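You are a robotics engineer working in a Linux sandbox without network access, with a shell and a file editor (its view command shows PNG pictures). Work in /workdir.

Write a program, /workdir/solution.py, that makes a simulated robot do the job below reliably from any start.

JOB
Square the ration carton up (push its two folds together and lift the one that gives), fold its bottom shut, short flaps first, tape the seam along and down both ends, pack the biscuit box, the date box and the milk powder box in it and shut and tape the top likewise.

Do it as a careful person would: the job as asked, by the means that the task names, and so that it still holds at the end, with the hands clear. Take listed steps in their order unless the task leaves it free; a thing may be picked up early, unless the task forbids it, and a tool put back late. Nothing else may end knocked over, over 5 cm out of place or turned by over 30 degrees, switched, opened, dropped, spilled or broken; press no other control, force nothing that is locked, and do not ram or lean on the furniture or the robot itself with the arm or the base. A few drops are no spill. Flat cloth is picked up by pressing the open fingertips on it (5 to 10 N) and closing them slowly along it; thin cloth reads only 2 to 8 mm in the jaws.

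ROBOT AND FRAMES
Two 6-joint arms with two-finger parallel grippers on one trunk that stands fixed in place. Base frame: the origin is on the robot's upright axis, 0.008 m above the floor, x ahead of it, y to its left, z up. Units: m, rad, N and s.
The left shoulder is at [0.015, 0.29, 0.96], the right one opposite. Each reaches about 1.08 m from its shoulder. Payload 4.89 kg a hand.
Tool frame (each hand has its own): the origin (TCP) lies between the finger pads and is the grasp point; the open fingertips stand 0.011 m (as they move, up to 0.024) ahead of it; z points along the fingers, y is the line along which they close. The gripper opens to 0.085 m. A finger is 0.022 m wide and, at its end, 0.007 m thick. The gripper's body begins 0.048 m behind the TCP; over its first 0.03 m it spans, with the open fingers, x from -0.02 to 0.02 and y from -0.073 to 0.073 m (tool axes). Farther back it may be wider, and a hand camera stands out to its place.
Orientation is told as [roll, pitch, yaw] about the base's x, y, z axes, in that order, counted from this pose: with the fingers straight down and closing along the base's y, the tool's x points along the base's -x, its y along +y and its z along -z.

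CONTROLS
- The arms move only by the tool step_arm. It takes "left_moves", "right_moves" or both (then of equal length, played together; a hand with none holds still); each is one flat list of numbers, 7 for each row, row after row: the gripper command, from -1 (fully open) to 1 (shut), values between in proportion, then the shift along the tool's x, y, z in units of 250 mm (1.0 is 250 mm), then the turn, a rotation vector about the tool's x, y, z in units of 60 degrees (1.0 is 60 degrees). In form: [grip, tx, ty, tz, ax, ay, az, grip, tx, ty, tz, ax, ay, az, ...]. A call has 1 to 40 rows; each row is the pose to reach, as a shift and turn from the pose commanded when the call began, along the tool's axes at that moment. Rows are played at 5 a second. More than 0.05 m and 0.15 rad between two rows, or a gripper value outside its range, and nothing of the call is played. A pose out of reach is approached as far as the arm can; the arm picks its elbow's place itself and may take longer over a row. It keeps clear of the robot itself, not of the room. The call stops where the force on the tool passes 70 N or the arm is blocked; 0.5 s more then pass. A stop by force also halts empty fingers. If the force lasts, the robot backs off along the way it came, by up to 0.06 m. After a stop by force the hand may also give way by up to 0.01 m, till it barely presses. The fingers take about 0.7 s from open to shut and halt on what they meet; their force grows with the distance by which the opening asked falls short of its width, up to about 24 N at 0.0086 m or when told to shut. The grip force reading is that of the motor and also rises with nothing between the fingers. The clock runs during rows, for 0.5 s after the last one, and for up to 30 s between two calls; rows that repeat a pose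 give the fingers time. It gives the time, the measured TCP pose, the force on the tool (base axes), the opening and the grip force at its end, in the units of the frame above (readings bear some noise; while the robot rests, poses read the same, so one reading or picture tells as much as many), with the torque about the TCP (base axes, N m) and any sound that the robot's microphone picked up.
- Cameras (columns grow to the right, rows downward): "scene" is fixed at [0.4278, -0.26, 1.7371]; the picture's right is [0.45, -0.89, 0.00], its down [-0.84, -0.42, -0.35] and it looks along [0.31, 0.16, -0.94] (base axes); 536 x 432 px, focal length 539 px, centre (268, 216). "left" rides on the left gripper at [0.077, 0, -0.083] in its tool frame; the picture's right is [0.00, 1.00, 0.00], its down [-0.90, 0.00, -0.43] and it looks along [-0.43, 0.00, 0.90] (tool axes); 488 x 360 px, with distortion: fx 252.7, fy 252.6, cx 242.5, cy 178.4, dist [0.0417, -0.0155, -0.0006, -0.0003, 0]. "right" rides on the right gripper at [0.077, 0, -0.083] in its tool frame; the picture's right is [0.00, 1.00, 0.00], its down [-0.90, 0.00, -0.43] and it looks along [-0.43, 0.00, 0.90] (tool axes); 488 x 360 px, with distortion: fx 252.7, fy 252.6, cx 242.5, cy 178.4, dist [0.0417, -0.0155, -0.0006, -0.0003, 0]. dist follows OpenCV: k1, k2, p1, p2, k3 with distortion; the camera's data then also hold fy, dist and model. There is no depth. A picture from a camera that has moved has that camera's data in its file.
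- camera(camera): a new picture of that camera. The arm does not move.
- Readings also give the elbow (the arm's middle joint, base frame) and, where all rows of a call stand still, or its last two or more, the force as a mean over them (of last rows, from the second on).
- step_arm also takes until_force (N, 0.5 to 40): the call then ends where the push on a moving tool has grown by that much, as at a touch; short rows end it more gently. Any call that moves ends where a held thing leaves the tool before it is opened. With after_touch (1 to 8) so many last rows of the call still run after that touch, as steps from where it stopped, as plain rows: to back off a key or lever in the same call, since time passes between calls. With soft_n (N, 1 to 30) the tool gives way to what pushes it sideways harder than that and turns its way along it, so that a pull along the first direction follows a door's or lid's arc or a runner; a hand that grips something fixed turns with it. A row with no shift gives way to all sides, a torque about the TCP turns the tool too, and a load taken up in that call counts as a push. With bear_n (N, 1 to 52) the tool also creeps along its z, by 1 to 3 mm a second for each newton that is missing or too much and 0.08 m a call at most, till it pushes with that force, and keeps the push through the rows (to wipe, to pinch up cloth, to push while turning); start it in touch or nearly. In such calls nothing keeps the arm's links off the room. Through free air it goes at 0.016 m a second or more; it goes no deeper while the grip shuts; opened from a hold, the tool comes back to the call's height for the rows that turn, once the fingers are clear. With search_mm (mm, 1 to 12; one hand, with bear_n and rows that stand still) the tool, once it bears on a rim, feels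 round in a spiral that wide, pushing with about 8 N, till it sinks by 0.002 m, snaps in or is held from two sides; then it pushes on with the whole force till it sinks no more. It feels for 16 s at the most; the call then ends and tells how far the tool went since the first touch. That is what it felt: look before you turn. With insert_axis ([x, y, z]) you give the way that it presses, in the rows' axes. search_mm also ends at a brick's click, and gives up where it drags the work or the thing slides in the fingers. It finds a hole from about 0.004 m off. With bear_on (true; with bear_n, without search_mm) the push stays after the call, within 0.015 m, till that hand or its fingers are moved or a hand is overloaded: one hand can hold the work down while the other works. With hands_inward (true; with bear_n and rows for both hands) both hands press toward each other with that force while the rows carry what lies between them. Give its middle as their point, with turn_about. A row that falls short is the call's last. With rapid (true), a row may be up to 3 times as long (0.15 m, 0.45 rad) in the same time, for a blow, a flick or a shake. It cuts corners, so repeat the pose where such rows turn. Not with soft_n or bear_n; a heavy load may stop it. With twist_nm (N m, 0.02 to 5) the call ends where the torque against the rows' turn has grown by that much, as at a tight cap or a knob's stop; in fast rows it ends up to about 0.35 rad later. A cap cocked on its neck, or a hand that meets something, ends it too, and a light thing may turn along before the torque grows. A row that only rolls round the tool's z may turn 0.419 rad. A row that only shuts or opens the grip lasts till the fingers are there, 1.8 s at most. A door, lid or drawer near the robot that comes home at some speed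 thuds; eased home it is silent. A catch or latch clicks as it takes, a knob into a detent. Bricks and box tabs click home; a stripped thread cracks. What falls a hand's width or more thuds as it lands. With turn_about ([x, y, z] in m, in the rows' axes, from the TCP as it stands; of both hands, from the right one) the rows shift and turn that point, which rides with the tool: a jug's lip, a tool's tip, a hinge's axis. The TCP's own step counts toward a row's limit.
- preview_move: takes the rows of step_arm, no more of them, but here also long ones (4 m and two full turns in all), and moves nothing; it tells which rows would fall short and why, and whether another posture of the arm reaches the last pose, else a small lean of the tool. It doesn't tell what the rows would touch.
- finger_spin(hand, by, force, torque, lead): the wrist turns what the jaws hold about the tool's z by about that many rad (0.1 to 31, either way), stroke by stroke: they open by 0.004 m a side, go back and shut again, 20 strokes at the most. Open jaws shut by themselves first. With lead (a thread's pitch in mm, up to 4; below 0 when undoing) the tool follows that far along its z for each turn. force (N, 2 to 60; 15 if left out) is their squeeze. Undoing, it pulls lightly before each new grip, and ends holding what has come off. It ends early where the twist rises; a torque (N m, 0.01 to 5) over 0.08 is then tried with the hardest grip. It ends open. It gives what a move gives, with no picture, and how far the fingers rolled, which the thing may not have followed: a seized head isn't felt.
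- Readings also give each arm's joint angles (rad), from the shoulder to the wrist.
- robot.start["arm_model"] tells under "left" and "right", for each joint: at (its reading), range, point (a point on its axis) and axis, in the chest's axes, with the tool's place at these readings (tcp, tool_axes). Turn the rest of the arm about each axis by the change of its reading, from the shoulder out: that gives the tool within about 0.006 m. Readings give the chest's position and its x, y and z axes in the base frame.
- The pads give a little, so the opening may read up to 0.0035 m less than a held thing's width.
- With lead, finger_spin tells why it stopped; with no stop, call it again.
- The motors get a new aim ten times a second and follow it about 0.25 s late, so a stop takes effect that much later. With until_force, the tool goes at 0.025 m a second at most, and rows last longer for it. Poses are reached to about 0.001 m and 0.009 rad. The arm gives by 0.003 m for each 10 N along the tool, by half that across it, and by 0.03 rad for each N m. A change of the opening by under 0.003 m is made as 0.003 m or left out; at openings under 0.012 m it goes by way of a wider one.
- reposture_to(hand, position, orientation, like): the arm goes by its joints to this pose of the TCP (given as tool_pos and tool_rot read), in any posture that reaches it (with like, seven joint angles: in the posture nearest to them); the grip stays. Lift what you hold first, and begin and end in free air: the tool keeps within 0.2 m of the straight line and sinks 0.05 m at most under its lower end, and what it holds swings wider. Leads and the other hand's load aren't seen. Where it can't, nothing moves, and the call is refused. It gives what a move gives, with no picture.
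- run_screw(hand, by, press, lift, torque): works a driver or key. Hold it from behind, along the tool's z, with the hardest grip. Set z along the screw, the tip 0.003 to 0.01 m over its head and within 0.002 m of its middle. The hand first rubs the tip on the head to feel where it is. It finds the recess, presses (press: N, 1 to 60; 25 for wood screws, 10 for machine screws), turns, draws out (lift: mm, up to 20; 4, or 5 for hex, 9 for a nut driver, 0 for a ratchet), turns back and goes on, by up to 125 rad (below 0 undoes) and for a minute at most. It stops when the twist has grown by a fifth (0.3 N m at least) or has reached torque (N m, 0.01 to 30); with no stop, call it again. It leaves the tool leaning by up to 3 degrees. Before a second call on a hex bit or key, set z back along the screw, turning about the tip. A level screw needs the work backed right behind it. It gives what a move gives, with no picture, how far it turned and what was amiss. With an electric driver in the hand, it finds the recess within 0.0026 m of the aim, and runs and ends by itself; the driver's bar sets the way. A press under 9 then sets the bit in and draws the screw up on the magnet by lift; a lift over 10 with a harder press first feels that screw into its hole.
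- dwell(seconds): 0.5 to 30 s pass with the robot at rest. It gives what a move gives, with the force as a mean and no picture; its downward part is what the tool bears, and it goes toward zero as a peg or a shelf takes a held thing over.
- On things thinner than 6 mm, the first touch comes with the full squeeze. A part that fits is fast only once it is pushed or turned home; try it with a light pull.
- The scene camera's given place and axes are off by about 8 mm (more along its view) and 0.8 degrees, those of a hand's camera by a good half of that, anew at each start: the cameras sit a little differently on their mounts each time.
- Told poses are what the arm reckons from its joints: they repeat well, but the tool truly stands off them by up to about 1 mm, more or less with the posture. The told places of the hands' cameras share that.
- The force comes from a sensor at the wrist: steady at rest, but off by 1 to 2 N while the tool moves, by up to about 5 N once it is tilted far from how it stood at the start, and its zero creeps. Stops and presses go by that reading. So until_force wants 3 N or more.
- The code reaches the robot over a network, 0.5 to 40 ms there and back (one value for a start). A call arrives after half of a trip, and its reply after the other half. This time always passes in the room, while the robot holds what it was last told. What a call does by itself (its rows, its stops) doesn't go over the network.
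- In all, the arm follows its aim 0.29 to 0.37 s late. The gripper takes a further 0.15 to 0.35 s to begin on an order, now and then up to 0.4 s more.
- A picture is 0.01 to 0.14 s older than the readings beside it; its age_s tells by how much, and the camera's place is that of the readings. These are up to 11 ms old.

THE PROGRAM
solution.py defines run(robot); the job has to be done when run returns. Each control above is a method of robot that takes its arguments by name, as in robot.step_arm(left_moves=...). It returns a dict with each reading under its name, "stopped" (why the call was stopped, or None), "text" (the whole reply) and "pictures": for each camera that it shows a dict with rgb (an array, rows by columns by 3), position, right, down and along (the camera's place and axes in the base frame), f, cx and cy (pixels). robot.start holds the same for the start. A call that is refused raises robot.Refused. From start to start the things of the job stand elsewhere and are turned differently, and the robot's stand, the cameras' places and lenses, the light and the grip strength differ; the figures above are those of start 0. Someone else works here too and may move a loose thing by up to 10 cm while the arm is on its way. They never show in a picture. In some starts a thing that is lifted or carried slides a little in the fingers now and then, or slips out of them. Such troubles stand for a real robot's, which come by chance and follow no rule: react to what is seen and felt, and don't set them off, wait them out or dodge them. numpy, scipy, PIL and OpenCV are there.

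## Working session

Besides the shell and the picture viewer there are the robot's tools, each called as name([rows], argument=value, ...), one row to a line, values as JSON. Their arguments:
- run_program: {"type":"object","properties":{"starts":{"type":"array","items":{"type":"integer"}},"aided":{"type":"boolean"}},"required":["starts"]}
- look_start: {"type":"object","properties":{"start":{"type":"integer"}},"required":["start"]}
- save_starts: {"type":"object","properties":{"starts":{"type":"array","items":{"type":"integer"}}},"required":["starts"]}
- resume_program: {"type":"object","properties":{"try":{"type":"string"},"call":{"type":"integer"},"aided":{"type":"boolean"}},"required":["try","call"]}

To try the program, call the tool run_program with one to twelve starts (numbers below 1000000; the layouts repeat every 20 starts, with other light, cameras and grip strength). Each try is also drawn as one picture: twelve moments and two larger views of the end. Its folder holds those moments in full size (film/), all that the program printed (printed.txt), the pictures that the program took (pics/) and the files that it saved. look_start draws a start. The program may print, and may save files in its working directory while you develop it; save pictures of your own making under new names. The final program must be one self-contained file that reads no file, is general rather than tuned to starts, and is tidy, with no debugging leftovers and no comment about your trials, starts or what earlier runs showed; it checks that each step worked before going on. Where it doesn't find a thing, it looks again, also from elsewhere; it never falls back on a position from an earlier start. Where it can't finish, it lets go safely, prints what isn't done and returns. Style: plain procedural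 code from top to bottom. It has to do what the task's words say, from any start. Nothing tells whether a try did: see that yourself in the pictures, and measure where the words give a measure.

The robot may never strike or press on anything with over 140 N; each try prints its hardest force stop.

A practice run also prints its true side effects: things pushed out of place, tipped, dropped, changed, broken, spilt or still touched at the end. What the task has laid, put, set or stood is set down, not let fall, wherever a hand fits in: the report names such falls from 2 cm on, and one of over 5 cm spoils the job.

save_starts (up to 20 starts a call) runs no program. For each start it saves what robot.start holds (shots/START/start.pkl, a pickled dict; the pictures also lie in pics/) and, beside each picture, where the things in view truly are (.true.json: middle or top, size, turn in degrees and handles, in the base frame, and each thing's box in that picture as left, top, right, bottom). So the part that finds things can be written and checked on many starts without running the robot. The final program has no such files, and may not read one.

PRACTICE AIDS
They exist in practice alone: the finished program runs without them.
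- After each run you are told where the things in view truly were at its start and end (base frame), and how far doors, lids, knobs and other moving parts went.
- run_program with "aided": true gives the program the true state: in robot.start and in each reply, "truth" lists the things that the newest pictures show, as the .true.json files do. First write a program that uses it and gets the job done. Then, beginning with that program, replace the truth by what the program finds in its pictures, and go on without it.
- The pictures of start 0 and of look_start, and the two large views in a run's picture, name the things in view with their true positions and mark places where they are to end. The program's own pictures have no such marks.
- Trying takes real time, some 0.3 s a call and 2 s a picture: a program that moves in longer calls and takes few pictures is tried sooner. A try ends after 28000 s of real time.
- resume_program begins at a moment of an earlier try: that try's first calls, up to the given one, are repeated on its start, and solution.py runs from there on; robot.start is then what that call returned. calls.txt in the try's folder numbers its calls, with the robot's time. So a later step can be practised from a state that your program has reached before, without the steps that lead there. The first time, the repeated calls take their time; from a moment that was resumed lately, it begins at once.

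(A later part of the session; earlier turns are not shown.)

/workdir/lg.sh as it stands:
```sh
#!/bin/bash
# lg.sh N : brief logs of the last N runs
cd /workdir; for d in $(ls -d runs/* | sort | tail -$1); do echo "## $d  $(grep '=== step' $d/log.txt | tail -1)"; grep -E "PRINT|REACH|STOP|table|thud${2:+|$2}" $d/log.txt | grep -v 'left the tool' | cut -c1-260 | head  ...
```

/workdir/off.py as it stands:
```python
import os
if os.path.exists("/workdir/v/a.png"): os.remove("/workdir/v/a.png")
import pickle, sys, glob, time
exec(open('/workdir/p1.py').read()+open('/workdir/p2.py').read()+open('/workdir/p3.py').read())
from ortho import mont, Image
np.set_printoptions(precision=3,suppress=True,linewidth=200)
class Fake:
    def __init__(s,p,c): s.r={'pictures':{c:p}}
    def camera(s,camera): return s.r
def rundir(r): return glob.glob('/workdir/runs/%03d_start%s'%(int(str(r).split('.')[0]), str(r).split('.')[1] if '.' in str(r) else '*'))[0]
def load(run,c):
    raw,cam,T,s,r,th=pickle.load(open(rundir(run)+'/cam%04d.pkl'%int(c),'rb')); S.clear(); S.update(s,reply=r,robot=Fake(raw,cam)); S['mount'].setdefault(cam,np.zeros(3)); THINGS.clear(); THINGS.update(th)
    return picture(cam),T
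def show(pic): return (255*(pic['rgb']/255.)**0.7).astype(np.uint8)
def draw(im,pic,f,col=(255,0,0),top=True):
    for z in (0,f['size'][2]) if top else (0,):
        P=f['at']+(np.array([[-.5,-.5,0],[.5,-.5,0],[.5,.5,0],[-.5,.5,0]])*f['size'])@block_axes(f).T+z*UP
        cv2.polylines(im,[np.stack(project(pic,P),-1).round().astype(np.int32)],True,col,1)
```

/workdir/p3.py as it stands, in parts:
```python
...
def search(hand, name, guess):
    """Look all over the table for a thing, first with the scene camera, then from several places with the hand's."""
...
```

```bash
cd /workdir; sed -n 1,360p p3.py
```

```text
# ---------------------------------------------------------------- looking around

def search(hand, name, guess):
    """Look all over the table for a thing, first with the scene camera, then from several places with the hand's."""
    go_home(hand)
    found = see(picture('scene'), name, guess, 0.7)
    for x, y in ((0, 0), (0.15, 0.2), (0, 0.4), (0.25, 0.45)):
        if not found:
            go(hand, shifted(home(hand), [x, y * SIDE[hand], 0]))
            found = see(picture(hand), name, guess, 0.7)
    require(found, 'the %s is nowhere to be seen' % name)
    return found


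def look_at(hand, name, *outlines):
    """Find a thing with the hand's camera over it, a little aside if glare hides it. The carton may have several outlines."""
    S['opening'][hand] = 0.085
    aside = np.zeros(3)
    for look in range(6):
        before = THINGS[name]
        go(hand, viewpoint(hand, dict(before, at=before['at'] + aside)))
        pic = picture(hand)
        found = [see(pic, name, dict(before, size=size), 0.15) for size in outlines or [before['size']]]
        if any(found):
            THINGS[name] = max(filter(None, found), key=lambda thing: thing['fit'])
            if np.linalg.norm(THINGS[name]['at'] - before['at']) > 0.03:
                continue
            if THINGS[name]['fit'] > 0.52 - 0.02 * look:
                return THINGS[name]
        elif aside.any():
            THINGS[name] = search(hand, name, before)
        aside = 0.05 * heading(130 * look)
    raise RuntimeError('the %s cannot be made out from above' % name)


def confirm(hand, name):
    """A last look before the hand closes in, in case someone has moved the thing. A second look from above overrules it."""
    thing = THINGS[name]
    if np.linalg.norm(thing['at'] - S['doubted']) > 0.005:
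        found = see(picture(hand), name, thing, 0.15)
        if not found or np.linalg.norm(found['at'] - thing['at']) > 0.006 + 0.09 * thing['size'][1]:
            S['doubted'] = thing['at']
            raise RuntimeError('the %s seems to have been moved' % name)


def survey():
    """Find the things and the table's edges."""
    move({hand: home(hand) for hand in SIDE})
    pics = [picture(camera) for camera in ('scene', 'left', 'right')]
    for name in ('carton', 'leaflet', 'tape gun', *BOXES):
        hand = 'left' if name in BOXES else 'right'
        guess = block([0.6, -0.15], heading(-90), FLAT)
        if name == 'leaflet':
            guess = block(THINGS['carton']['at'] + 0.4 * leftward(THINGS['carton']['axis']), THINGS['carton']['axis'], LEAFLET)
        THINGS[name] = see(pics[0], name, guess, 0.7) or search(hand, name, guess)
        go_home(hand)
    S['table top'] = see_table(pics)


def feel_table():
    """Touch a bare spot of the table to learn its height."""
    spots = itertools.product(places_near(dict(THINGS['carton'], size=(0.05, 0.07, 0)), 0.02, 0.6, [0]), SIDE)
    spot, hand = next(((spot, hand) for spot, hand in spots if exceed(clearances(spot, obstacles()), 0.04) and
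                       room(hand, flat_pose(hand, spot, 0, 0), None, obstacles()) > 0.03), (None, None))
    require(spot, 'there is no bare spot to feel the table at')
    S['opening'][hand] = 0.05
    go(hand, flat_pose(hand, spot, 0, 0.06))
    require(touch_down(hand, 0.11) and S[hand][0][2] < S['table'] + 0.047, 'the table is not where the cameras show it')
    S['table'] = measured(hand)[0][2] - 0.022
    for name, thing in THINGS.items():
        THINGS[name] = block(thing['at'], thing['axis'], thing['size'])
    nudge({hand: 0.08 * UP})


def calibrate(hand):
    """Learn how the cameras sit on their mounts, from how a box seems to shift as the hand's camera turns over it."""
    go_home(other(hand))
    name = min(BOXES, key=lambda name: abs(np.linalg.norm(THINGS[name]['at'] - shoulder(hand)) - 0.6))
    box = look_at(hand, name)
    outward = level(box['at'] - shoulder(hand))
    sights = []
    for axis in (outward, -outward, outward):
        go(hand, viewpoint(hand, box, [axis]))
        sights.append(see(picture(hand), name, box, 0.04))
    require(all(sights) and np.linalg.norm(sights[0]['at'] - sights[2]['at']) < 0.003, 'the %s has been moved' % name)
    place = (sights[1]['at'] + sights[2]['at']) / 2
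    S['mount'][hand] = S[hand][1].T @ (place - sights[2]['at'])
    go_home(hand)
    from_scene = see(picture('scene'), name, box, 0.04)
    if from_scene:
        S['mount']['scene'] = S['mount']['scene'] + place - from_scene['at']


# ---------------------------------------------------------------- handling the boxes and the gun

def attempt(hands, step, *arguments):
    """Do a step. After a mishap, clear these hands and do it again; each step begins from what it finds."""
    for tries in itertools.count(1):
        try:
            if tries > 1:
                clear_hands(*hands)
            return step(*arguments)
        except RuntimeError as trouble:
            if tries == 12:
                raise
            print('Trying again, since', trouble)


def clear_hands(*hands):
    """Let go of the carton; then, the upper hand first, draw back, put back what it carries and go home."""
    for hand in hands:
        if not S['load'][hand] and S['opening'][hand] < 0.07:
            grip({hand: S['reply'][hand + '_grip_width'] + 0.012})
    for hand in sorted(hands, key=lambda hand: -S[hand][0][2]):
        if any(distance(S[hand][0], thing) < 0.04 for thing in obstacles()):
            for shift in (0.01 * UP - 0.04 * S[hand][1][:, 2], 0.04 * UP):
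                with contextlib.suppress(RuntimeError):
                    nudge({hand: shift}, 0.01)
        if S['load'][hand] == 'tape gun':
            set_gun_down()
        elif S['load'][hand]:
            set_box_down(hand, THINGS[S['load'][hand]], S['tilt'], 0.06)
        go_home(hand)


def box_grasps(box):
    """The ways to take a box that are within reach, the plainest first: hand, tilt, and the box by either end."""
    for tilt, hand in itertools.product((0, 20, 35), SIDE):
        away = np.copysign(1, box['axis'] @ (box['at'] - shoulder(hand)))
        for turned in (dict(box, axis=sign * box['axis']) for sign in (away, -away)):
            if all(room(hand, box_pose(turned, tilt, lift), None, obstacles(*BOXES)) > 0.01 for lift in (0, 0.1)):
                yield hand, tilt, turned


def pick_box(name):
    """Take a box with a light grip and lift it. Gives the hand."""
    hand = next(box_grasps(THINGS[name]), ['left'])[0]
    go_home(other(hand))
    grasp = next(box_grasps(look_at(hand, name)), None)
    require(grasp, 'the %s is out of reach' % name)
    hand, S['tilt'], box = grasp
    THINGS[name] = box
    go_home(other(hand))
    go(hand, box_pose(box, S['tilt'], 0.08))
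    confirm(hand, name)
    S['opening'][hand] = BOXES[name][1] + 0.02
    move({hand: box_pose(box, S['tilt'], 0.045)}, 0.01)
    approach({hand: box_pose(box, S['tilt'], 0)})
    for opening in np.arange(BOXES[name][1] - 0.003, BOXES[name][2] - 0.006, -0.003):
        grip({hand: opening})
        if holding(hand):
            S['load'][hand] = name
            nudge({hand: 0.06 * UP}, 0.015)
            return hand
    raise RuntimeError('the fingers missed the ' + name)


def set_box_down(hand, place, tilt, height):
    """Bring the box over a place at this height, lower it till it stands, and let go."""
    go(hand, box_pose(place, tilt, height))
    touched = move({hand: box_pose(place, tilt, 0.012)}, 0.005, 7) or touch_down(hand, 0.03)
    require(touched and S[hand][0][2] < box_pose(place, tilt, 0.045)[0][2], 'the box did not come down on its place')
    THINGS[S['load'][hand]], S['load'][hand] = place, None
    grip({hand: S['opening'][hand] + 0.012})
    nudge({hand: height * UP}, 0.02)


def parked(name, box, zones, margin):
    """Whether the box lies apart from the other things and the zones."""
    return exceed(clearances(box, [*(grown(THINGS[n], 0.01, 0.015) for n in BOXES if n != name), *zones]), margin)


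def handy(box, margin):
    """Whether the left hand can take the box from straight above, as it must to pack it."""
    farther = dict(box, at=box['at'] + margin * level(box['at'] - shoulder('left')))
    return next(box_grasps(farther), [])[:2] == ('left', 0)


def set_box_aside(hand, zones):
    """Set the held box down clear of the zones, and handy for packing if there is room for that."""
    name = S['load'][hand]
    places = places_near(THINGS[name], 0.02, 0.6, range(-90, 91, 30))
    for anywhere, margin, place in itertools.product((False, True), (0.025, 0.008), places):
        if parked(name, place, [THINGS['carton'], *zones], margin) and (anywhere or handy(place, margin)) and \
                all(room(hand, box_pose(place, S['tilt'], lift), None, obstacles()) > 0.015 for lift in (0, 0.1)):
            return set_box_down(hand, place, S['tilt'], 0.06)
    raise RuntimeError('there is no room to set the %s aside' % name)


def park_box(name, zones):
    set_box_aside(pick_box(name), zones)


def clear_zones(zones):
    """Set aside the boxes that are in the way, first the one with most room for the fingers."""
    def finger_room(name):
        fingers = footprint(dict(THINGS[name], size=(0.045, 0.09, 0)))
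        return min(distance(fingers, THINGS[n]).min() for n in BOXES if n != name)

    for _ in range(2 * len(BOXES)):
        in_the_way = [name for name in BOXES if not parked(name, THINGS[name], zones, 0.0)]
        if in_the_way:
            attempt(SIDE, park_box, max(in_the_way, key=finger_room), zones)


def reaches_gun(gun, grasp, righted=False, margin=0.006):
    others, left_arm = obstacles('tape gun', *BOXES), surroundings('right')[2]
    poses = (lying_gun_pose(gun, grasp, gap, lift, righted) for gap, lift in ((0, 0), (0.09, 0), (0, 0.05), (0, 0.09)))
    return all(room('right', pose, None, others, left_arm) > margin for pose in poses)


def gun_grasp(*guns):
    """The tilt, slant and swivel of the firmest hold that the arm reaches at all these places of the gun, or None."""
    grasps = itertools.product((0, 12, -12, 24, -24), range(BEST_SLANT, -17, -4), (0, 4, -4, 8, -8))
    return next((grasp for grasp in grasps if all(reaches_gun(gun, grasp) for gun in guns)), None)


def find_gun():
    """Find the gun, and the leaflet too if the gun has fallen against that."""
    gun = look_at('right', 'tape gun')
    if distance(footprint(gun), THINGS['leaflet']).min() < 0 or not gun_grasp(gun):
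        go_home('right')
        THINGS['leaflet'] = see(picture('scene'), 'leaflet', THINGS['leaflet'], 0.25) or THINGS['leaflet']
    require(gun_grasp(gun), 'the tape gun is out of reach')
    return gun


def pick_gun(gun, grasp):
    width = GUN_GRIP_WIDTH[gun['heel']]
    go('right', lying_gun_pose(gun, grasp, 0.09))
    if not gun['heel']:
        confirm('right', 'tape gun')
    S['opening']['right'] = width + 0.033
    move({'right': lying_gun_pose(gun, grasp, 0.06)}, 0.008)
    approach({'right': lying_gun_pose(gun, grasp)})
    grip({'right': 0.0})
    require(0.75 * width < S['reply']['right_grip_width'] < width + 0.012, 'the fingers missed the tape gun')
    S['load']['right'], S['gun grasp'] = 'tape gun', grasp
    S['hold'] = gun_hold(grasp[1] if gun['heel'] else max(grasp[1], LEAST_SLANT - 4), heel=gun['heel'])
    seen = not gun['heel'] and not grasp[0] and see_hold(picture('right'))
    if seen:
        S['hold error'] = np.subtract(seen, (grasp[1], 0))
    nudge({'right': 0.07 * UP}, 0.015)


def check_hold():
    """See how the gun has shifted in the fingers since they closed on it, and that this is not too far for taping."""
    seen = see_hold(picture('right'))
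    if seen:
        slant, slide = seen - S['hold error']
        S['hold'] = gun_hold(slant, slide)
        require(LEAST_SLANT - 6 < slant < BEST_SLANT + 10 and abs(slide) < 0.015, 'the tape gun has shifted in the fingers')


def place_for_gun(righted, next_grasp):
    """The place nearest to its own where the held gun can be laid, and taken again in the way named; or None."""
    heel, grasp = THINGS['tape gun']['heel'], S['gun grasp']
    places = [dict(place, heel=heel) for place in places_near(S['gun place'], 0.03, 0.21, range(-120, 121, 15))]
    free = min(0.01, *gun_clearances(S['gun place'])) - 0.001
    barred = []
    for swing, place in itertools.product((1.5, np.pi, np.inf) if heel else [np.inf], places):
        if all(offset(place, tried) > 0.07 for tried in barred) and reaches_gun(place, grasp, righted) and \
                exceed(gun_clearances(place), free) and (not next_grasp or reaches_gun(place, next_grasp, margin=0.015)):
            pose = hovering_gun_pose(place['at'], lying_gun_pose(place, grasp, righted=righted)[1])
            angles = joints('right', pose)
            if angles is not None and max(abs(angles - joints('right', S['right']))) < swing and len(barred) < 8:
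                if route('right', pose):
                    return place
                barred.append(place)
    return None


def set_gun_down(next_grasp=None):
    """Right the held gun and lay it down. Failing that, lay it as it is: at a handier place, or where it was."""
    heel, grasp = THINGS['tape gun']['heel'], S['gun grasp']
    place = place_for_gun(True, not heel and next_grasp)
    righted = bool(place)
    place = place or place_for_gun(False, BEST_GRASP) or THINGS['tape gun']
    pose = lying_gun_pose(place, grasp, 0, -0.012, righted)
    go('right', hovering_gun_pose(place['at'], pose[1]))
    require(move({'right': pose}, 0.003, 6) or heel, 'the tape gun did not come down on the table')
    THINGS['tape gun'], S['load']['right'] = place, None
    grip({'right': GUN_GRIP_WIDTH[heel] + 0.033})
    move({'right': lying_gun_pose(place, grasp, 0.09, 0, righted)}, 0.015)


def fetch_gun():
    """Take the gun in a hold fit for taping. If it lies awkwardly for that, first lay it down handier."""
    for _ in range(6):
        gun = find_gun()
        pick_gun(gun, gun_grasp(gun))
        if not gun['heel'] and not S['gun grasp'][0] and S['gun grasp'][1] >= LEAST_SLANT:
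            return
        set_gun_down(BEST_GRASP)
    raise RuntimeError('the tape gun does not come to lie handy')


def put_gun_back(tolerance):
    """See that the gun lies on its side plate this near to its place; after a fall, right it and bring it there."""
    for tries in range(8):
        if S['load']['right']:
            set_gun_down()
        gun = look_at('right', 'tape gun')
        if not gun['heel'] and offset(gun, S['gun place']) < tolerance + 0.004 * tries:
            return
        gun = find_gun()
        pick_gun(gun, not gun['heel'] and gun_grasp(gun, S['gun place']) or gun_grasp(gun))
    raise RuntimeError('the tape gun does not come to lie at its place')


# ---------------------------------------------------------------- handling the carton

def carry(shift, degrees=0.0, axis=UP, contact=(0, 0, 0)):
    """Move both hands as one: shift them, and turn them about the middle between their points of contact."""
    middle = np.mean([S[hand][0] + S[hand][1] @ contact for hand in SIDE], axis=0)
    count = 1 + int(max(np.linalg.norm(shift) / 0.012, abs(degrees) / 3))
    turns = [(t, turn(axis, t * degrees)) for t in np.arange(1, count + 1) / count]
    play({hand: [(middle + t * shift + r @ (S[hand][0] - middle), r @ S[hand][1]) for t, r in turns] for hand in SIDE})


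def hover_over_flat(flat):
    """Both hands over the flat carton's two halves, leaning only where they would not reach otherwise."""
    for hand in ('right', 'left'):
        poses = [flat_pose(hand, flat, 0.14, 0.137 + 0.022 * np.sin(np.radians(tilt)), tilt) for tilt in (0, 15, 30)]
        S['opening'][hand] = 0.085
        go(hand, max(poses, key=lambda pose: min(room(hand, pose), 0.02)))
    confirm('right', 'carton')
    S['opening'].update(left=0.05, right=0.05)


def choose_sites():
    """Choose where to square the carton and where to shut it."""
    S['gun place'], S['hold'], S['hold error'] = look_at('right', 'tape gun'), gun_hold(BEST_SLANT), np.zeros(2)
    S['squaring site'] = find_site(look_at('right', 'carton'), squaring_poses)
    S['site'] = find_site(block([0.53, 0.03], heading(160), BOTTOM_OPEN), closing_poses)


def make_room():
    """Set boxes aside and slide the flat carton to where both hands can square it."""
    goal = S['squaring site']
    for tolerance in (0.008, 0.012, 0.016, 0.02, 0.03):
        go_home('left')
        flat = look_at('right', 'carton')
        clear_zones([between(flat, goal, 0.3), between(flat, goal, 0.6), grown(goal, 0.05, 0.01), grown(S['site'], 0.04, 0.04),
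                     *low_parts(goal, squaring_poses), *low_parts(S['site'], closing_poses)])
        if offset(flat, goal) < tolerance:
            return flat
        hover_over_flat(flat)
        nudge({hand: -0.12 * UP for hand in SIDE}, 0.02)
        tare(*SIDE)
        for hand in SIDE:
            press({hand: -UP}, 10)
        carry(goal['at'] - flat['at'], angle_from(flat['axis'], goal['axis']))
        nudge({hand: 0.05 * UP for hand in SIDE}, 0.01)
        THINGS['carton'] = goal
    raise RuntimeError('the flat carton does not slide to its place')
```

```bash
cd /workdir; sed -n 361,700p p3.py
```

```text
def push_folds_together():
    """Squeeze the flat carton between its two folds and lift the right one, till the walls stand."""
    flat = make_room()
    inward = {hand: -SIDE[hand] * flat['axis'] for hand in SIDE}
    hover_over_flat(flat)
    move({hand: flat_pose(hand, flat, FLAT[0] / 2 + 0.012, 0.025) for hand in SIDE}, 0.025)
    approach({hand: flat_pose(hand, flat, FLAT[0] / 2 + 0.012, 0.0015) for hand in SIDE})
    tare(*SIDE)
    nudge({hand: 0.01 * inward[hand] for hand in SIDE}, 0.002)
    press(inward, 32)
    squeeze = (S['left'][0] - fold_pose('left', flat, 0)[0]) @ flat['axis']
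    angles = [*np.linspace(2.5, 10, 20), *np.linspace(11, 30, 15), *np.linspace(32, 85, 25)]
    play({hand: [fold_pose(hand, flat, a, np.interp(a, [6, 30], [squeeze, 0])) for a in angles] for hand in SIDE})
    play({hand: [fold_pose(hand, flat, a) for a in np.linspace(85, 10, 25)] for hand in SIDE})
    nudge({hand: 0.02 * UP - 0.03 * inward[hand] for hand in SIDE}, 0.01)
    nudge({hand: 0.13 * UP for hand in SIDE})
    S['tube'] = block(flat['at'] - HALF_WIDTH * flat['axis'], flat['axis'], TUBE)
    THINGS['carton'] = dict(flat, size=(*FLAT[:2], 0.12))


def look_at_walls():
    """Find the opened carton from over its left and its right side. Gives the angle of its walls."""
    go_home('left')
    S['opening']['right'] = 0.085
    pics = []
    for aside in (-0.12, 0.24):
        go('right', viewpoint('right', dict(S['tube'], at=S['tube']['at'] + aside * S['tube']['axis'])))
        pics.append(picture('right'))
    S['tube'], wall = see_walls(pics, S['tube'])
    shear, height, _ = 2 * HALF_WIDTH * heading(wall)
    size = (TUBE[0] + abs(shear), TUBE[1], height + 0.02) if wall > 12 else FLAT
    THINGS['carton'] = block(S['tube']['at'] + shear / 2 * S['tube']['axis'], S['tube']['axis'], size)
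    return wall


def bend_creases(wall, bend):
    """Pin the carton down by its lower flap, push the wall that leans out this far past square, and hold it there."""
    at, axis = S['tube']['at'], S['tube']['axis']
    flat = block(at + HALF_WIDTH * axis, axis, FLAT)

    def on_wall(angle, gap):
        return shifted(fold_pose('right', flat, angle, -gap), -np.interp(angle, [50, 90], [0.02, 0]) * UP)

    S['opening'].update(left=0.04, right=0.05)
    go_home('right')
    go('left', pin_pose(flat, 0.165, 0.06))
    approach({'left': pin_pose(flat, 0.12, 0.012)})
    tare('left')
    press({'left': -UP}, 14)
    go('right', shifted(on_wall(wall, 0.035), 0.08 * UP))
    approach({'right': on_wall(wall, 0.025)})
    move({'right': on_wall(wall, -0.014)}, 0.0015, 3)
    gap = (S['right'][0] - on_wall(wall, 0)[0]) @ axis
    play({'right': [on_wall(angle, np.interp(angle, [55, 100], [gap, 0])) for angle in np.linspace(wall, 90 + bend, 40)]})
    S['reply'] = S['robot'].dwell(seconds=20)
    play({'right': [on_wall(angle, 0) for angle in np.linspace(90 + bend, 60, 20)]})
    nudge({'right': 0.1 * UP})
    THINGS['carton'] = block(at, axis, (FLAT[0], *TUBE[1:]))
    go_home('right')
    move({'left': pin_pose(flat, 0.12, 0.015)}, 0.004)
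    move({'left': pin_pose(flat, 0.165, 0.06)}, 0.02)


def square_up():
    """Open the carton and bend its creases past square, further each time, till the walls stay upright."""
    bend = 38
    for rounds in range(8):
        if THINGS['carton']['size'] == FLAT:
            push_folds_together()
        wall = look_at_walls()
        if wall > 87 - 0.7 * rounds:
            THINGS['carton'] = S['tube']
            return
        if THINGS['carton']['size'] != FLAT:
            bend = min(bend + 90 - wall, 44) if wall > 60 else bend
            bend_creases(wall, bend)
    raise RuntimeError("the carton's walls do not stay upright")


def tip_over(middle, across, half, landing):
    """Squeeze two walls about this middle, lift the carton, tip it a quarter turn away and set it down."""
    inward = {hand: -SIDE[hand] * across for hand in SIDE}
    for hand in ('right', 'left'):
        S['opening'][hand] = 0.06
        go(hand, roll_pose(hand, middle, across, half + 0.05, 40))
    approach({hand: roll_pose(hand, middle, across, half + 0.008, 40) for hand in SIDE})
    tare(*SIDE)
    press(inward, 10)
    carry((S['table'] + 0.205 - middle[2]) * UP)
    require(push(inward) > 3, 'the carton slipped from between the hands')
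    carry(np.zeros(3), -90, across, (-0.011, 0, 0.019))
    require(push(inward) > 3, 'the carton slipped from between the hands')
    carry((landing + 0.012 - 0.205) * UP)
    nudge({hand: -0.022 * UP for hand in SIDE}, 0.0015, 3.5)
    nudge({hand: -0.05 * inward[hand] for hand in SIDE}, 0.005)


def tip_carton(before, after):
    """Tip the carton from one way of standing to the next, and see that it stands so."""
    for _ in range(3):
        go_home('left')
        carton = look_at('right', 'carton', before, after)
        at, axis = carton['at'], carton['axis']
        if carton['size'] == after:
            return
        if after == BOTTOM_OPEN:
            tip_over(at + 0.089 * UP, axis, HALF_LENGTH, 0.136)
        elif after == ON_END:
            tip_over(at + 0.135 * UP, leftward(axis), HALF_WIDTH, 0.124)
            at = at + 0.041 * axis
        else:
            at = at - 0.041 * axis
            tip_over(at + 0.124 * UP, leftward(axis), HALF_WIDTH, 0.054)
        THINGS['carton'] = block(at, axis, after)
    raise RuntimeError('the carton does not tip over')


def bring_to_site():
    """Carry the open carton by its short flaps to the site, unless it stands there."""
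    for _ in range(4):
        go_home('left')
        carton, site = look_at('right', 'carton'), S['site']
        carton['axis'] = np.copysign(1, carton['axis'] @ heading(125)) * carton['axis']
        if offset(carton, site) < 0.02:
            return carton
        for hand in ('right', 'left'):
            S['opening'][hand] = 0.07
            go(hand, carry_pose(hand, carton, 0.07))
        approach({hand: carry_pose(hand, carton, 0) for hand in SIDE})
        for opening in (0.012, 0.0):
            grip({hand: opening for hand in SIDE})
        for shift, degrees in ((0.07 * UP, 0), (site['at'] - carton['at'], angle_from(carton['axis'], site['axis'])), (-0.05 * UP, 0)):
            require(all(holding(hand) for hand in SIDE), 'the fingers have no hold on the short flaps')
            carry(shift, degrees)
        THINGS['carton'] = dict(site, size=carton['size'])
        nudge({hand: -0.022 * UP for hand in SIDE}, 0.002, 4)
        grip({hand: 0.04 for hand in SIDE})
        nudge({hand: 0.07 * UP for hand in SIDE}, 0.02)
    raise RuntimeError('the carton does not come to stand at its site')


def shut_flaps():
    """Fold the short flaps, then the long ones. The left hand stays, holding them down across the seam."""
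    carton = bring_to_site()

    def come_to(hand, flap, opening):
        S['opening'][hand] = opening
        go(hand, shifted(flap_pose(carton, flap, 0, 0.02), 0.07 * UP))
        approach({hand: flap_pose(carton, flap, 0, 0.02)})
        move({hand: flap_pose(carton, flap, 0)}, 0.008)

    def fold(hand, flap, start, end):
        play({hand: [flap_pose(carton, flap, angle) for angle in np.linspace(start, end, (end - start) // 4 + 1)]})

    come_to('right', 'far', 0.085)
    come_to('left', 'near', 0.0)
    angles = np.linspace(0, 94, 30)
    play({'right': [flap_pose(carton, 'far', angle) for angle in angles],
          'left': [flap_pose(carton, 'near', np.interp(angle, [0, 30, 65], [0, 35, 95])) for angle in angles]})
    nudge({'left': 0.11 * UP + 0.05 * carton['axis']})

    S['opening']['left'] = 0.045
    move({'left': flap_pose(carton, 'corner', 0, 0.06)})
    move({'left': flap_pose(carton, 'corner', 0)}, 0.015)
    for opening in (0.012, 0.0):
        grip({'left': opening})
    require(holding('left'), 'the fingers missed the long flap')
    fold('left', 'corner', 0, 62)
    left = -leftward(carton['axis'])
    nudge({'right': 0.02 * UP + 0.005 * left}, 0.005)
    nudge({'right': 0.06 * UP + 0.01 * left})
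    S['opening']['right'] = 0.0
    move({'right': flap_pose(carton, 'right', 62, 0.04)})
    tare('right')
    move({'right': flap_pose(carton, 'right', 62, -0.001)}, 0.006)
    grip({'left': 0.015})
    move({'left': flap_pose(carton, 'corner', 62, 0.06)}, 0.015)
    fold('right', 'right', 62, 90)
    press({'right': -UP}, 10)

    beyond = shifted(flap_pose(carton, 'left', 0, 0.02), 0.04 * UP)
    move({'left': flap_pose(carton, 'corner', 30, 0.07)})
    move({'left': shifted(beyond, 0.08 * carton['axis'] - 0.08 * left)})
    S['opening']['left'] = 0.05
    move({'left': beyond})
    tare('left')
    move({'left': flap_pose(carton, 'left', 0, 0.018)}, 0.02)
    fold('left', 'left', 0, 90)
    nudge({'left': -0.006 * UP}, 0.003)
    nudge({'right': 0.1 * UP - 0.05 * left}, 0.02)
    press({'left': -UP}, 24)
    THINGS['carton'] = dict(carton, size=BOTTOM_SHUT if carton['size'] == BOTTOM_OPEN else TOP_SHUT)
    require(abs(measured('left')[0][2] - flap_pose(carton, 'left', 90)[0][2]) < 0.006, 'the flaps do not lie flat')


def roll_gun(start, end, way, tilt, force, aside):
    """Press the gun's roller on the carton, roll it from one place to the other and lift it off."""
    check_hold()
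    carton = THINGS['carton']
    first, last = (shifted(tape_pose(carton, *place, tilt), aside * leftward(carton['axis'])) for place in (start, end))
    count = 1 + int(np.linalg.norm(end - start) / 0.011)
    move({'right': shifted(first, -0.02 * way)}, 0.008)
    tare('right')
    press({'right': way}, force, 0.04)
    for _ in range(count):
        nudge({'right': (last[0] - first[0]) / count}, 0.004)
        press({'right': way}, force)
    move({'right': shifted(last, -0.02 * way)}, 0.004)


def lay_tape(way, tilt, *strokes):
    """Tape one face. Each 2 cm is heard leaving the roll; if any is missing, roll again: harder, further, to either side."""
    span = np.subtract(strokes[-1][1], strokes[0][0])
    for force, further, aside in ((6.5, 0, 0), (8, 0.003, 0), (7, 0.003, 0.01), (7, 0.005, -0.01)):
        for start, end in strokes:
            roll_gun(start - further * unit(span), end + further * unit(span), way, tilt, force, aside)
        if S['heard'].pop('rip', 0) > round(np.linalg.norm(span) / 0.02):
            return
    raise RuntimeError('the tape does not take')


def tape_seam():
    """One strip: up the far end, along the seam and down the near end, where it is torn off on the gun's blade."""
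    carton = THINGS['carton']
    near, left = carton['axis'], -leftward(carton['axis'])
    wall = HALF_LENGTH + HALF_BOARD
    fetch_gun()
    for tilt in np.linspace(-40, GUN_UPRIGHT, 6):
        poses = [tape_pose(carton, -wall - 0.025, height, tilt) for height in (0.05, -0.053)]
        if all(room('right', pose, 'tape gun', obstacles('carton')) > 0.012 for pose in poses):
            break
    go('right', poses[0])
    press({'left': -UP}, 24)
    S['heard'].clear()
    lay_tape(near, tilt, [(-wall, -0.047), (-wall, -0.005)])
    move({'right': tape_pose(carton, -wall - 0.018, 0.02, tilt)}, 0.004)
    move({'right': tape_pose(carton, -wall - 0.014, 0.02, GUN_UPRIGHT)})
    lay_tape(-UP, GUN_UPRIGHT, [(-0.112, 0), (-0.01, 0)])

    nudge({'left': 0.03 * UP + 0.01 * near}, 0.005)
    nudge({'left': 0.1 * left + 0.03 * UP})
    go('left', steady_pose(carton, 0.04))
    move({'left': steady_pose(carton, 0.004)}, 0.01)
    tare('left')
    press({'left': -UP}, 24)
    lay_tape(-UP, GUN_UPRIGHT, [(0.01, 0), (0.112, 0)])
    move({'right': tape_pose(carton, wall + 0.02, 0.016, GUN_UPRIGHT)}, 0.004)
    move({'right': tape_pose(carton, wall + 0.02, 0.016, GUN_LEANING)})
    lay_tape(-near, GUN_LEANING, [(wall, -0.011), (wall, -0.015)], [(wall, -0.03), (wall, -0.047)])
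    move({'right': tape_pose(carton, wall + 0.035, 0.06, GUN_LEANING - 35)}, 0.008)
    require('snap' in S['heard'], 'the tape did not tear off')
    nudge({'left': 0.06 * UP + 0.02 * left}, 0.008)


def spread_boxes(carton):
    """Open the fingers between the two boxes in the carton, which slides them apart for the third."""
    gap = berth(carton, BOXES['date box'], 0)
    S['opening']['left'] = 0.0
    go('left', box_pose(gap, 0, 0.2))
    approach({'left': box_pose(gap, 0, 0.014)})
    for opening in (0.03, 0.06, 0.08):
        S['opening']['left'] = opening
        nudge({'left': -0.002 * UP}, 0.0005)
    grip({'left': 0.06})
    nudge({'left': 0.2 * UP}, 0.02)


def pack(name, along):
    """Lay a box across the carton's floor, this far from the middle, unless it lies in there already."""
    go_home('right')
    carton = look_at('left', 'carton')
    inside = see(picture('left'), name, carton, 0.12)
    if inside and distance(inside['at'], carton) < 0:
        THINGS[name] = inside
        return
    if along == 0:
        spread_boxes(carton)
    for _ in range(3):
        hand = pick_box(name)
        if hand == 'left' and S['tilt'] == 0:
            return set_box_down(hand, berth(carton, BOXES[name], along), 0, 0.22)
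        set_box_aside(hand, [])
    raise RuntimeError('the %s is beyond the left hand' % name)


def run(robot):
    S.update(robot=robot, reply=robot.start, table=ROUGH_TABLE_HEIGHT, heard=collections.Counter(), cast={}, zero={}, doubted=np.zeros(3),
             mount=dict.fromkeys(['scene', *SIDE], np.zeros(3)), opening=dict.fromkeys(SIDE, 0.085), load=dict.fromkeys(SIDE))
    S.update({hand: measured(hand) for hand in SIDE})
    THINGS.clear()
    steps = [('finding the things', SIDE, survey),
             ('feeling the table', SIDE, feel_table),
             ('setting up the left camera', SIDE, calibrate, 'left'),
             ('setting up the right camera', SIDE, calibrate, 'right'),
             ('measuring the things', SIDE, survey),
             ('choosing where to work', SIDE, choose_sites),
             ('squaring the carton up', SIDE, square_up),
             ('standing it bottom up', SIDE, tip_carton, TUBE, BOTTOM_OPEN),
             ('shutting the bottom', SIDE, shut_flaps),
             ('taping the bottom', ['right'], tape_seam),
             ('laying the tape gun down', SIDE, put_gun_back, 0.15),
             ('tipping the carton on its end', SIDE, tip_carton, BOTTOM_SHUT, ON_END),
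             ('standing it upright', SIDE, tip_carton, ON_END, TOP_OPEN),
             ('bringing it within reach', SIDE, bring_to_site),
             ('packing the biscuit box', SIDE, pack, 'biscuit box', -0.04),
             ('packing the date box', SIDE, pack, 'date box', 0.04),
             ('packing the milk powder box', SIDE, pack, 'milk powder box', 0),
             ('shutting the top', SIDE, shut_flaps),
             ('taping the top', ['right'], tape_seam),
             ('putting the tape gun back', SIDE, put_gun_back, 0.04)]
    try:
        while steps:
            attempt(*steps[0][1:])
            del steps[0]
        print('The carton is packed and taped.')
    except (RuntimeError, robot.Refused) as trouble:
        print('Stopped, since %s. Not done: %s.' % (trouble, ', '.join(step[0] for step in steps)))
    with contextlib.suppress(RuntimeError, robot.Refused):
        clear_hands(*SIDE)
```

```bash
cd /workdir; ./lg.sh 10; ls runs | tail -12; ls runs/070_start64 | grep -v cam | head -40; ls runs/070_start64/film
```

```text
## runs/070_start41   655 === step 19 put_gun_back t=1413
   4 === step 1 feel_table t=4
  31 table 0.7463 [] {'scene': array([12.7,  5.1,  0. ]), 'left': array([3.2, 2.3, 1. ]), 'right': array([-1.6,  2.1, -0.5])}
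 670 PRINT The carton is packed and taped.  
## runs/070_start48   655 === step 19 put_gun_back t=1466
   4 === step 1 feel_table t=3
  29 table 0.7347 [] {'scene': array([-10.8,   8.5,   0. ]), 'left': array([-3.7, -3.4, -1.1]), 'right': array([-4. ,  0.3, -1.2])}
 462 PRINT Trying again, since the milk powder box slipped out of the fingers [('pack', 1507), ('set_box_down', 1028), ('go', 392), ('play', 285)] [[0.9, -0.6, 0.2], [0.6, 0.3, -0.3]]
 671 PRINT The carton is packed and taped.  
## runs/070_start59   699 === step 19 put_gun_back t=1525
   7 === step 1 feel_table t=8
  34 table 0.7486 [] {'scene': array([-12.4,   2.4,   0. ]), 'left': array([-2.1,  1.1, -0.6]), 'right': array([3.3, 5.1, 1. ])}
 467 PRINT Trying again, since the date box slipped out of the fingers [('pack', 1505), ('pick_box', 1021), ('nudge', 303), ('move', 298), ('play', 285)] [[-0.4, 1.0, 0.1], [-0.8, 0.9, 0.2]]
 482    ['heard: thud'] [-0.1, 1.6, 0.8]
 482 PRINT Trying again, since the date box slipped out of the fingers [('pack', 1507), ('set_box_down', 1028), ('go', 392), ('play', 285)] [[-0.6, 1.8, 0.4], [-0.1, 1.6, 0.8]]
 716 PRINT The carton is packed and taped.  
## runs/070_start64   671 === step 19 put_gun_back t=1387
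   4 === step 1 feel_table t=3
  28 table 0.7309 [] {'scene': array([-15.2,   0.9,   0. ]), 'left': array([1.1, 0.4, 0.3]), 'right': array([ 2.4, -2.1,  0.7])}
  57 PRINT Trying again, since the date box seems to have been moved [('park_box', 1059), ('pick_box', 1013), ('confirm', 911)] [[-0.1, 0.2, 0.2], [-1.0, 0.7, 0.4]]
 460 PRINT Trying again, since the fingers met something on their way [('pack', 1503), ('spread_boxes', 1486), ('approach', 307), ('require', 232)] [[0.2, 0.9, 1.9], [-0.2, 0.3, 0.3]]
 538    ['heard: thud'] [-1.4, 0.6, 2.8]
 538 PRINT Trying again, since the tape gun slipped out of the fingers [('tape_seam', 1458), ('go', 392), ('play', 285)] [[-2.6, 2.0, 8.0], [-1.4, 0.6, 2.8]]
 672 PRINT Trying again, since the tape gun slipped out of the fingers [('put_gun_back', 1170), ('set_gun_down', 1148), ('go', 392), ('play', 285)] [[0.2, 1.2, 1.3], [-0.9, 1.2, 2.3]]
 705 PRINT The carton is packed and taped.  
## runs/070_start65   660 === step 19 put_gun_back t=1372
   4 === step 1 feel_table t=3
  28 table 0.7413 [] {'scene': array([-1.2,  0.5,  0. ]), 'left': array([-5.2, -0.5, -1.6]), 'right': array([ 0. , -1.7,  0. ])}
  61 PRINT Trying again, since the milk powder box slipped out of the fingers [('park_box', 1059), ('pick_box', 1021), ('nudge', 303), ('move', 298), ('play', 285)] [[0.1, 0.8, -0.7], [0.3, 0.2, -0.7]]
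  74 PRINT Trying again, since the milk powder box slipped out of the fingers [('park_box', 1059), ('set_box_aside', 1054), ('set_box_down', 1028), ('go', 392), ('play', 285)] [[0.0, 0.5, -0.1], [-0.2, -0.4, -0.5]]
 677 PRINT The carton is packed and taped.  
## runs/070_start69   640 === step 19 put_gun_back t=1382
   4 === step 1 feel_table t=2
  31 table 0.7338 [] {'scene': array([ 8.2, -4.3,  0. ]), 'left': array([-0.7, -0.7, -0.2]), 'right': array([1.8, 7.7, 0.5])}
  66 PRINT Trying again, since the date box slipped out of the fingers [('park_box', 1059), ('pick_box', 1021), ('nudge', 303), ('move', 298), ('play', 285)] [[-0.2, 0.0, 0.0], [0.3, -0.4, 0.1]]
  91 PRINT Trying again, since the biscuit box slipped out of the fingers [('park_box', 1059), ('set_box_aside', 1054), ('set_box_down', 1028), ('go', 392), ('play', 285)] [[-0.2, -0.2, 0.1], [-0.5, -0.2, -0.3]]
 658 PRINT The carton is packed and taped.  
## runs/070_start73   628 === step 19 put_gun_back t=1326
   7 === step 1 feel_table t=8
  32 table 0.7339 [] {'scene': array([-4. , -9.1,  0. ]), 'left': array([2.2, 6.4, 0.7]), 'right': array([6.4, 3.3, 2. ])}
  54 PRINT Trying again, since the milk powder box slipped out of the fingers [('park_box', 1059), ('pick_box', 1021), ('nudge', 303), ('move', 298), ('play', 285)] [[0.1, -0.3, -0.5], [0.4, -0.3, 0.1]]
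  79 PRINT Trying again, since the date box slipped out of the fingers [('park_box', 1059), ('set_box_aside', 1054), ('set_box_down', 1028), ('go', 392), ('play', 285)] [[-0.2, -0.6, 0.2], [0.6, 0.3, -0.4]]
 644 PRINT The carton is packed and taped.  
## runs/070_start75   673 === step 19 put_gun_back t=1460
  10 === step 1 feel_table t=9
  37 table 0.7434 [] {'scene': array([0., 0., 0.]), 'left': array([-1.1, -4.1, -0.3]), 'right': array([ 5.4, -1.9,  1.7])}
  60 PRINT Trying again, since the fingers met something on their way [('park_box', 1059), ('pick_box', 1016), ('approach', 307), ('require', 232)] [[0.4, -0.3, 1.1], [0.0, 0.1, -0.5]]
 435 PRINT Trying again, since the biscuit box slipped out of the fingers [('pack', 1505), ('pick_box', 1021), ('nudge', 303), ('move', 298), ('play', 285)] [[-1.0, 0.8, -0.2], [-1.1, 1.3, -1.1]]
 449 PRINT Trying again, since the biscuit box slipped out of the fingers [('pack', 1505), ('pick_box', 1021), ('nudge', 303), ('move', 298), ('play', 285)] [[-0.4, 0.4, 0.0], [-1.0, 1.3, -0.6]]
 688 PRINT The carton is packed and taped.  
## runs/070_start77   667 === step 19 put_gun_back t=1425
   7 === step 1 feel_table t=8
  31 table 0.7403 [] {'scene': array([-5. ,  0.5,  0. ]), 'left': array([-1.6, -0.8, -0.5]), 'right': array([0.3, 3. , 0.1])}
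 361 PRINT Trying again, since the tape gun slipped out of the fingers [('put_gun_back', 1170), ('set_gun_down', 1148), ('go', 392), ('play', 285)] [[3.0, 0.5, 1.1], [0.9, 3.4, -0.5]]
 528 PRINT Trying again, since the tape gun slipped out of the fingers [('tape_seam', 1458), ('go', 392), ('play', 285)] [[-2.8, 2.1, 7.5], [0.3, 3.8, 0.0]]
 684 PRINT The carton is packed and taped.  
## runs/070_start98   650 === step 19 put_gun_back t=1422
   4 === step 1 feel_table t=3
  27 table 0.7438 [] {'scene': array([-10.5,  -8.1,   0. ]), 'left': array([-4.8,  1.9, -1.5]), 'right': array([ 0.3, -0.9,  0.1])}
  42 PRINT Trying again, since the biscuit box seems to have been moved [('park_box', 1059), ('pick_box', 1013), ('confirm', 911)] [[-0.5, -1.2, 0.5], [-0.5, 0.1, 0.4]]
 687 PRINT The carton is packed and taped.  
068_start57
069_start49
070_start41
070_start48
070_start59
070_start64
070_start65
070_start69
070_start73
070_start75
070_start77
070_start98
calls.txt
film
film.png
log.txt
pics
printed.txt
solution.py
state00.pkl
state01.pkl
state02.pkl
state03.pkl
state04.pkl
state05.pkl
state06.pkl
state07.pkl
state08.pkl
state09.pkl
state10.pkl
state11.pkl
state12.pkl
state13.pkl
state14.pkl
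state15.pkl
state16.pkl
state17.pkl
state18.pkl
state19.pkl
tape.png
00_0s.png
01_47s.png
02_90s.png
03_149s.png
04_231s.png
05_391s.png
06_605s.png
07_791s.png
08_981s.png
09_1089s.png
10_1280s.png
11_1484s.png
```

```bash
cd /workdir; cat dev.py; cat vp.py; ls runs/070_start64/pics | head; ls runs/070_start64/pics | wc -l; grep -n -A6 "step 17" runs/070_start64/log.txt | cut -c1-200
```

```text
# ======================= development wrapper
import pickle, base64, traceback, time, json, builtins
np.set_printoptions(precision=3, suppress=True, linewidth=200)
LOG = open('log.txt', 'w'); D = {'n': 0, 'T': {}}
def log(*a):
    builtins.print('%4d' % D['n'], *a, file=LOG); LOG.flush()
class Proxy:
    def __init__(self, r): self.r = r; self.start = r.start; self.Refused = r.Refused
    def __getattr__(self, k):
        def f(**a):
            D['n'] += 1; r = getattr(self.r, k)(**a)
            if k == 'camera':
                D['new'] = {t['name'].replace('ration carton ', ''): t for t in r.get('truth', [])}; D['T'].update(D['new'])
                pickle.dump((r['pictures'][a['camera']], a['camera'], D['new'], {k: v for k, v in S.items() if k not in ('robot', 'reply')}, {k: v for k, v in S['reply'].items() if k != 'pictures'}, dict(THINGS)), open('cam%04d.pkl' % D['n'], 'wb')) if KEEP else None
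            elif r.get('stopped') and 'as much as' not in r['stopped']: log('STOP', r['stopped'][:110])
            elif 'out of reach' in r['text']: log('REACH', [l for l in r['text'].split('\n') if 'reach' in l])
            if 'heard' in r['text']: log('  ', [l for l in r['text'].split('\n') if 'heard' in l], r['right_wrist_force']) if VERBOSE or 'rip' not in r['text'].split('heard')[1][:6] else None
            return r
        return f
def flaps():
    return ' '.join('%s=%.0f' % (''.join(w[0] for w in n.split()), t['now']) for n, t in sorted(D.get('new', {}).items()) if 'now' in t and abs(t['now']) >= 1.5)
def true_of(name, size):
    T = D.get('new', {})
    if name != 'carton':
        t = T.get('red tape gun' if name == 'tape gun' else name)
        return t and (np.array(t['centre']), t['yaw'])
    t = T.get('ration carton')
    if t and size == FLAT: return np.array(t['centre']) + 0.087 * heading(t['yaw']), t['yaw']
    if t and size == TUBE: return np.array(t['centre']), t['yaw']
    if 'left wall' in T and 'right wall' in T and size != ON_END:
        a, b = np.array(T['left wall']['centre']), np.array(T['right wall']['centre'])
        return (a + b) / 2, angle_from(heading(0), level(b - a))
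_see = see
def see(pic, name, guess, reach):
    f = _see(pic, name, guess, reach); t = f and true_of(name, f['size']); e = ''
    if t: e = 'ERR %s mm %.1f deg' % (np.round(1000 * (f['at'] - t[0]) @ block_axes(f))[:2], (angle_from(heading(t[1]), f['axis']) + 90) % 180 - 90)
    log('see', name, f and '%s heel%s %.0f h%.3f fit %.2f'.replace('heel', 'heel' if 'heel' in f else '') % (f['at'][:2], f.get('heel', ''), angle_from(heading(0), f['axis']), f['size'][2], f['fit']), e, flaps() if name == 'carton' else 'tilt %s' % D.get('new', {}).get('red tape gun' if name == 'tape gun' else name, {}).get('tilt'))
    return f
_see_walls = see_walls
def see_walls(*a):
    f, w = _see_walls(*a); t = true_of('carton', TUBE)
    log('walls', f['at'][:2], '%.1f wall %.1f' % (angle_from(heading(0), f['axis']), w), t and 'ERR %s mm %.1f deg' % (np.round(1000 * (f['at'] - t[0]) @ block_axes(f))[:2], angle_from(heading(t[1]), f['axis'])), flaps()); return f, w
_see_hold = see_hold
def see_hold(*a):
    h = _see_hold(*a); t = D.get('new', {}).get('red tape gun'); e = ''
    if t:
        v = (np.array(t['centre']) - measured('right')[0]) @ measured('right')[1]; m = GUN_MIDDLE * [1, 1, 0] - GUN_GRIP[0]
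        e = 'TRUE %.1f %.4f' % (np.degrees(np.arctan2(v[2], abs(v[0])) + np.arctan2(m[2], m[0])), m[0] - np.hypot(v[0], v[2])), v, t.get('tilt'), t.get('yaw')
    log('hold', h and (h[0], float(h[1])), *e); return h
_pick_gun = pick_gun
def pick_gun(g, grasp):
    log('pick gun', grasp, 'heel', g['heel']); _pick_gun(g, grasp)
_press = press
def press(ways, force, *a):
    p = {h: S[h][0] for h in ways}; n = D['n']; _press(ways, force, *a)
    if VERBOSE: log('press', '+'.join(ways), '%.1f/%d' % (push(ways), force), 'went %.1f' % np.mean([1000 * (S[h][0] - p[h]) @ ways[h] for h in ways]), 'calls', D['n'] - n, *[measured(h)[0] for h in ways])
_grip = grip
def grip(o):
    _grip(o)
    if VERBOSE: log('grip', o, [(S['reply'][h + '_grip_width'], S['reply'][h + '_gripper_force']) for h in o])
_find_site = find_site
def find_site(*a):
    f = _find_site(*a); log('site', f['at'][:2], '%.0f' % angle_from(heading(0), f['axis']), 'off %.3f margin %.3f' % (offset(f, a[0]), min(site_gaps(f, a[1])))); return f
def print(*a):
    import sys, builtins
    e = sys.exc_info()[1]
    log('PRINT', *a, [(f.name, f.lineno) for f in traceback.extract_tb(e.__traceback__)][1:] if e else '', [S['reply'][h + '_wrist_force'] for h in SIDE] if e else ''); builtins.print(*a)
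    if e: S['robot'].camera(camera='scene')
def ends():
    go_home('left'); c = THINGS['carton']; S['opening']['right'] = 0.085
    for sg in (-1, 1):
        for d, tilt, yaw, h in itertools.product((0.27, 0.22, 0.19), (0, 15, -15), (0, 30, -30, 60, -60, 90), (0.16, 0.24)):
            y = turn(UP, yaw) @ leftward(-sg * c['axis'])
            p = placed(c['at'] + sg * d * c['axis'] + (c['size'][2] + h) * UP, frame(lean(leftward(y), tilt), y), CAMERA_ON_TOOL)
            if room('right', p, *surroundings('right')) > 0.03:
                go('right', p); pic = picture('right')
                P = c['at'] + sg * 0.124 * c['axis'] + (c['size'][2] + np.arange(0.02, -0.09, -0.001))[:, None, None] * UP + np.arange(-0.06, 0.06, 0.001)[None, :, None] * leftward(c['axis'])
                D.setdefault('ends', []).append(sample(pic, pic['rgb'], P)); break
        if sg < 0:
            go('right', viewpoint('right', c)); pic = picture('right')
            D.setdefault('ends', []).append(sample(pic, pic['rgb'], plane(c['at'] + c['size'][2] * UP, c['axis'], 0.14, 0.001)[85:195]))
    cv2.imwrite('tape.png', np.hstack([255 * (e / np.percentile(e, 80) * 0.7).clip(0, 1) for e in D['ends']])[..., ::-1].astype(np.uint8))
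_attempt = attempt
def attempt(hands, step, *a):
    if step is park_box: return _attempt(hands, step, *a)
    if 'i' not in D:
        S['robot'] = Proxy(S['robot']); D['i'] = -1; D['first'] = 0
        if RESUME:
            D['first'], D['n'], s, t = pickle.loads(base64.b64decode(RESUME)); S.update(s, heard=S['heard']); S.setdefault('hold', gun_hold(48)); S.setdefault('hold error', np.zeros(2)); THINGS.update(t); THINGS['tape gun'].setdefault('heel', 0); S.setdefault('gun place', THINGS['tape gun']); S['gun grasp'] = ((0,) + tuple(S.get('gun grasp', (48, 0))))[-3:]
    i = D['i'] = D['i'] + 1
    if i < D['first'] or i > LAST + 1: return
    pickle.dump((i, D['n'], {k: v for k, v in S.items() if k not in ('robot', 'reply')}, dict(THINGS)), open('state%02d.pkl' % i, 'wb'))
    if i > LAST: return
    log('=== step', i, step.__name__, 't=%.0f' % S['reply']['time_s'])
    _attempt(hands, step, *a)
    if i == 3: log('table %.4f' % S['table'], [t['foot_top_z'][0] for n, t in D['T'].items() if n == 'date box'], {h: np.round(m * 1000, 1) for h, m in S['mount'].items()})
    if step is put_gun_back: ends()
_lay_tape = lay_tape
def lay_tape(*a):
    n = D['n']; _lay_tape(*a); log('taped', a[2:], a[1], S['gun grasp'], 'hold %.0f %.3f' % (np.degrees(np.arcsin(S['hold'][1][0, 2])), S['hold'][0][0] - GUN_GRIP[0][0]), 'calls', D['n'] - n)
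_run = run
def run(robot):
    _run(robot)
    if not BACK: return
    for h in SIDE: go(h, (np.array([0.42, -0.6 * SIDE[h], 1.15]), frame(lean(heading(180), 100), heading(90))))
    cv2.imwrite('back.png', np.hstack([picture(h)['rgb'][..., ::-1] for h in ('right', 'left')]))
BACK = False
# vp.py scale run:call ... : raw pictures
from off import *
ims=[Image.fromarray(show(load(*c.split(':'))[0])) for c in sys.argv[2:]]
mont(ims,'v/a.png',min(len(ims),3),float(sys.argv[1]),sys.argv[2:])
000_left.json
000_left.png
000_right.json
000_right.png
000_scene.json
000_scene.png
002_scene.json
002_scene.png
003_left.json
003_left.png
202
197: 491 === step 17 shut_flaps t=1118
198- 494 see carton [0.503 0.   ]  143 h0.187 fit 0.72  
199- 505 grip {'left': 0.012} [(0.012, 0.1)]
200- 506 grip {'left': 0.0} [(0.0036, 18.4)]
201- 512 grip {'left': 0.015} [(0.0148, 0.0)]
202- 518 press right 8.9/10 went 5.7 calls 4 [ 0.504 -0.05   0.862]
203- 528 press left 23.0/24 went 7.5 calls 3 [0.462 0.03  0.858]
```

```bash
cd /workdir; cat > chk.py <<'E'
# chk.py RUN : per start the last right-camera picture before the top is shut, and the tape views
import sys, glob, re, os
from PIL import Image, ImageDraw, ImageOps
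ds = sorted(glob.glob('runs/%s_*' % sys.argv[1]))
ims, tapes = [], []
for d in ds:
    log = open(d + '/log.txt').read()
    n = int(re.search(r'step 17.*\n\s*(\d+) see carton', log).group(1))
    im = ImageOps.autocontrast(Image.open(d + '/pics/%03d_right.png' % n).convert('RGB')).resize((390, 288))
    ImageDraw.Draw(im).text((4, 4), d[5:], fill='yellow'); ims.append(im)
    t = Image.open(d + '/tape.png').convert('RGB'); ImageDraw.Draw(t).text((4, 4), d[5:], fill='yellow'); tapes.append(t)
M = Image.new('RGB', (390 * 4, 288 * ((len(ims) + 3) // 4)))
for i, im in enumerate(ims): M.paste(im, (390 * (i % 4), 288 * (i // 4)))
M.save('v/in.png')
M = Image.new('RGB', (max(t.width for t in tapes), 112 * len(tapes)))
for i, t in enumerate(tapes): M.paste(t, (0, 112 * i))
M.save('v/tp.png')
E
python3 chk.py 070
```

```text
Traceback (most recent call last):
  File "/workdir/chk.py", line 9, in <module>
    im = ImageOps.autocontrast(Image.open(d + '/pics/%03d_right.png' % n).convert('RGB')).resize((390, 288))
                               ~~~~~~~~~~^^^^^^^^^^^^^^^^^^^^^^^^^^^^^^^^
FileNotFoundError: [Errno 2] No such file or directory: 'runs/070_start41/pics/504_right.png'
```

View /workdir/v/in.png

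```text
The path /workdir/v/in.png does not exist. Please provide a valid path.
```

View /workdir/v/tp.png

```text
The path /workdir/v/tp.png does not exist. Please provide a valid path.
```

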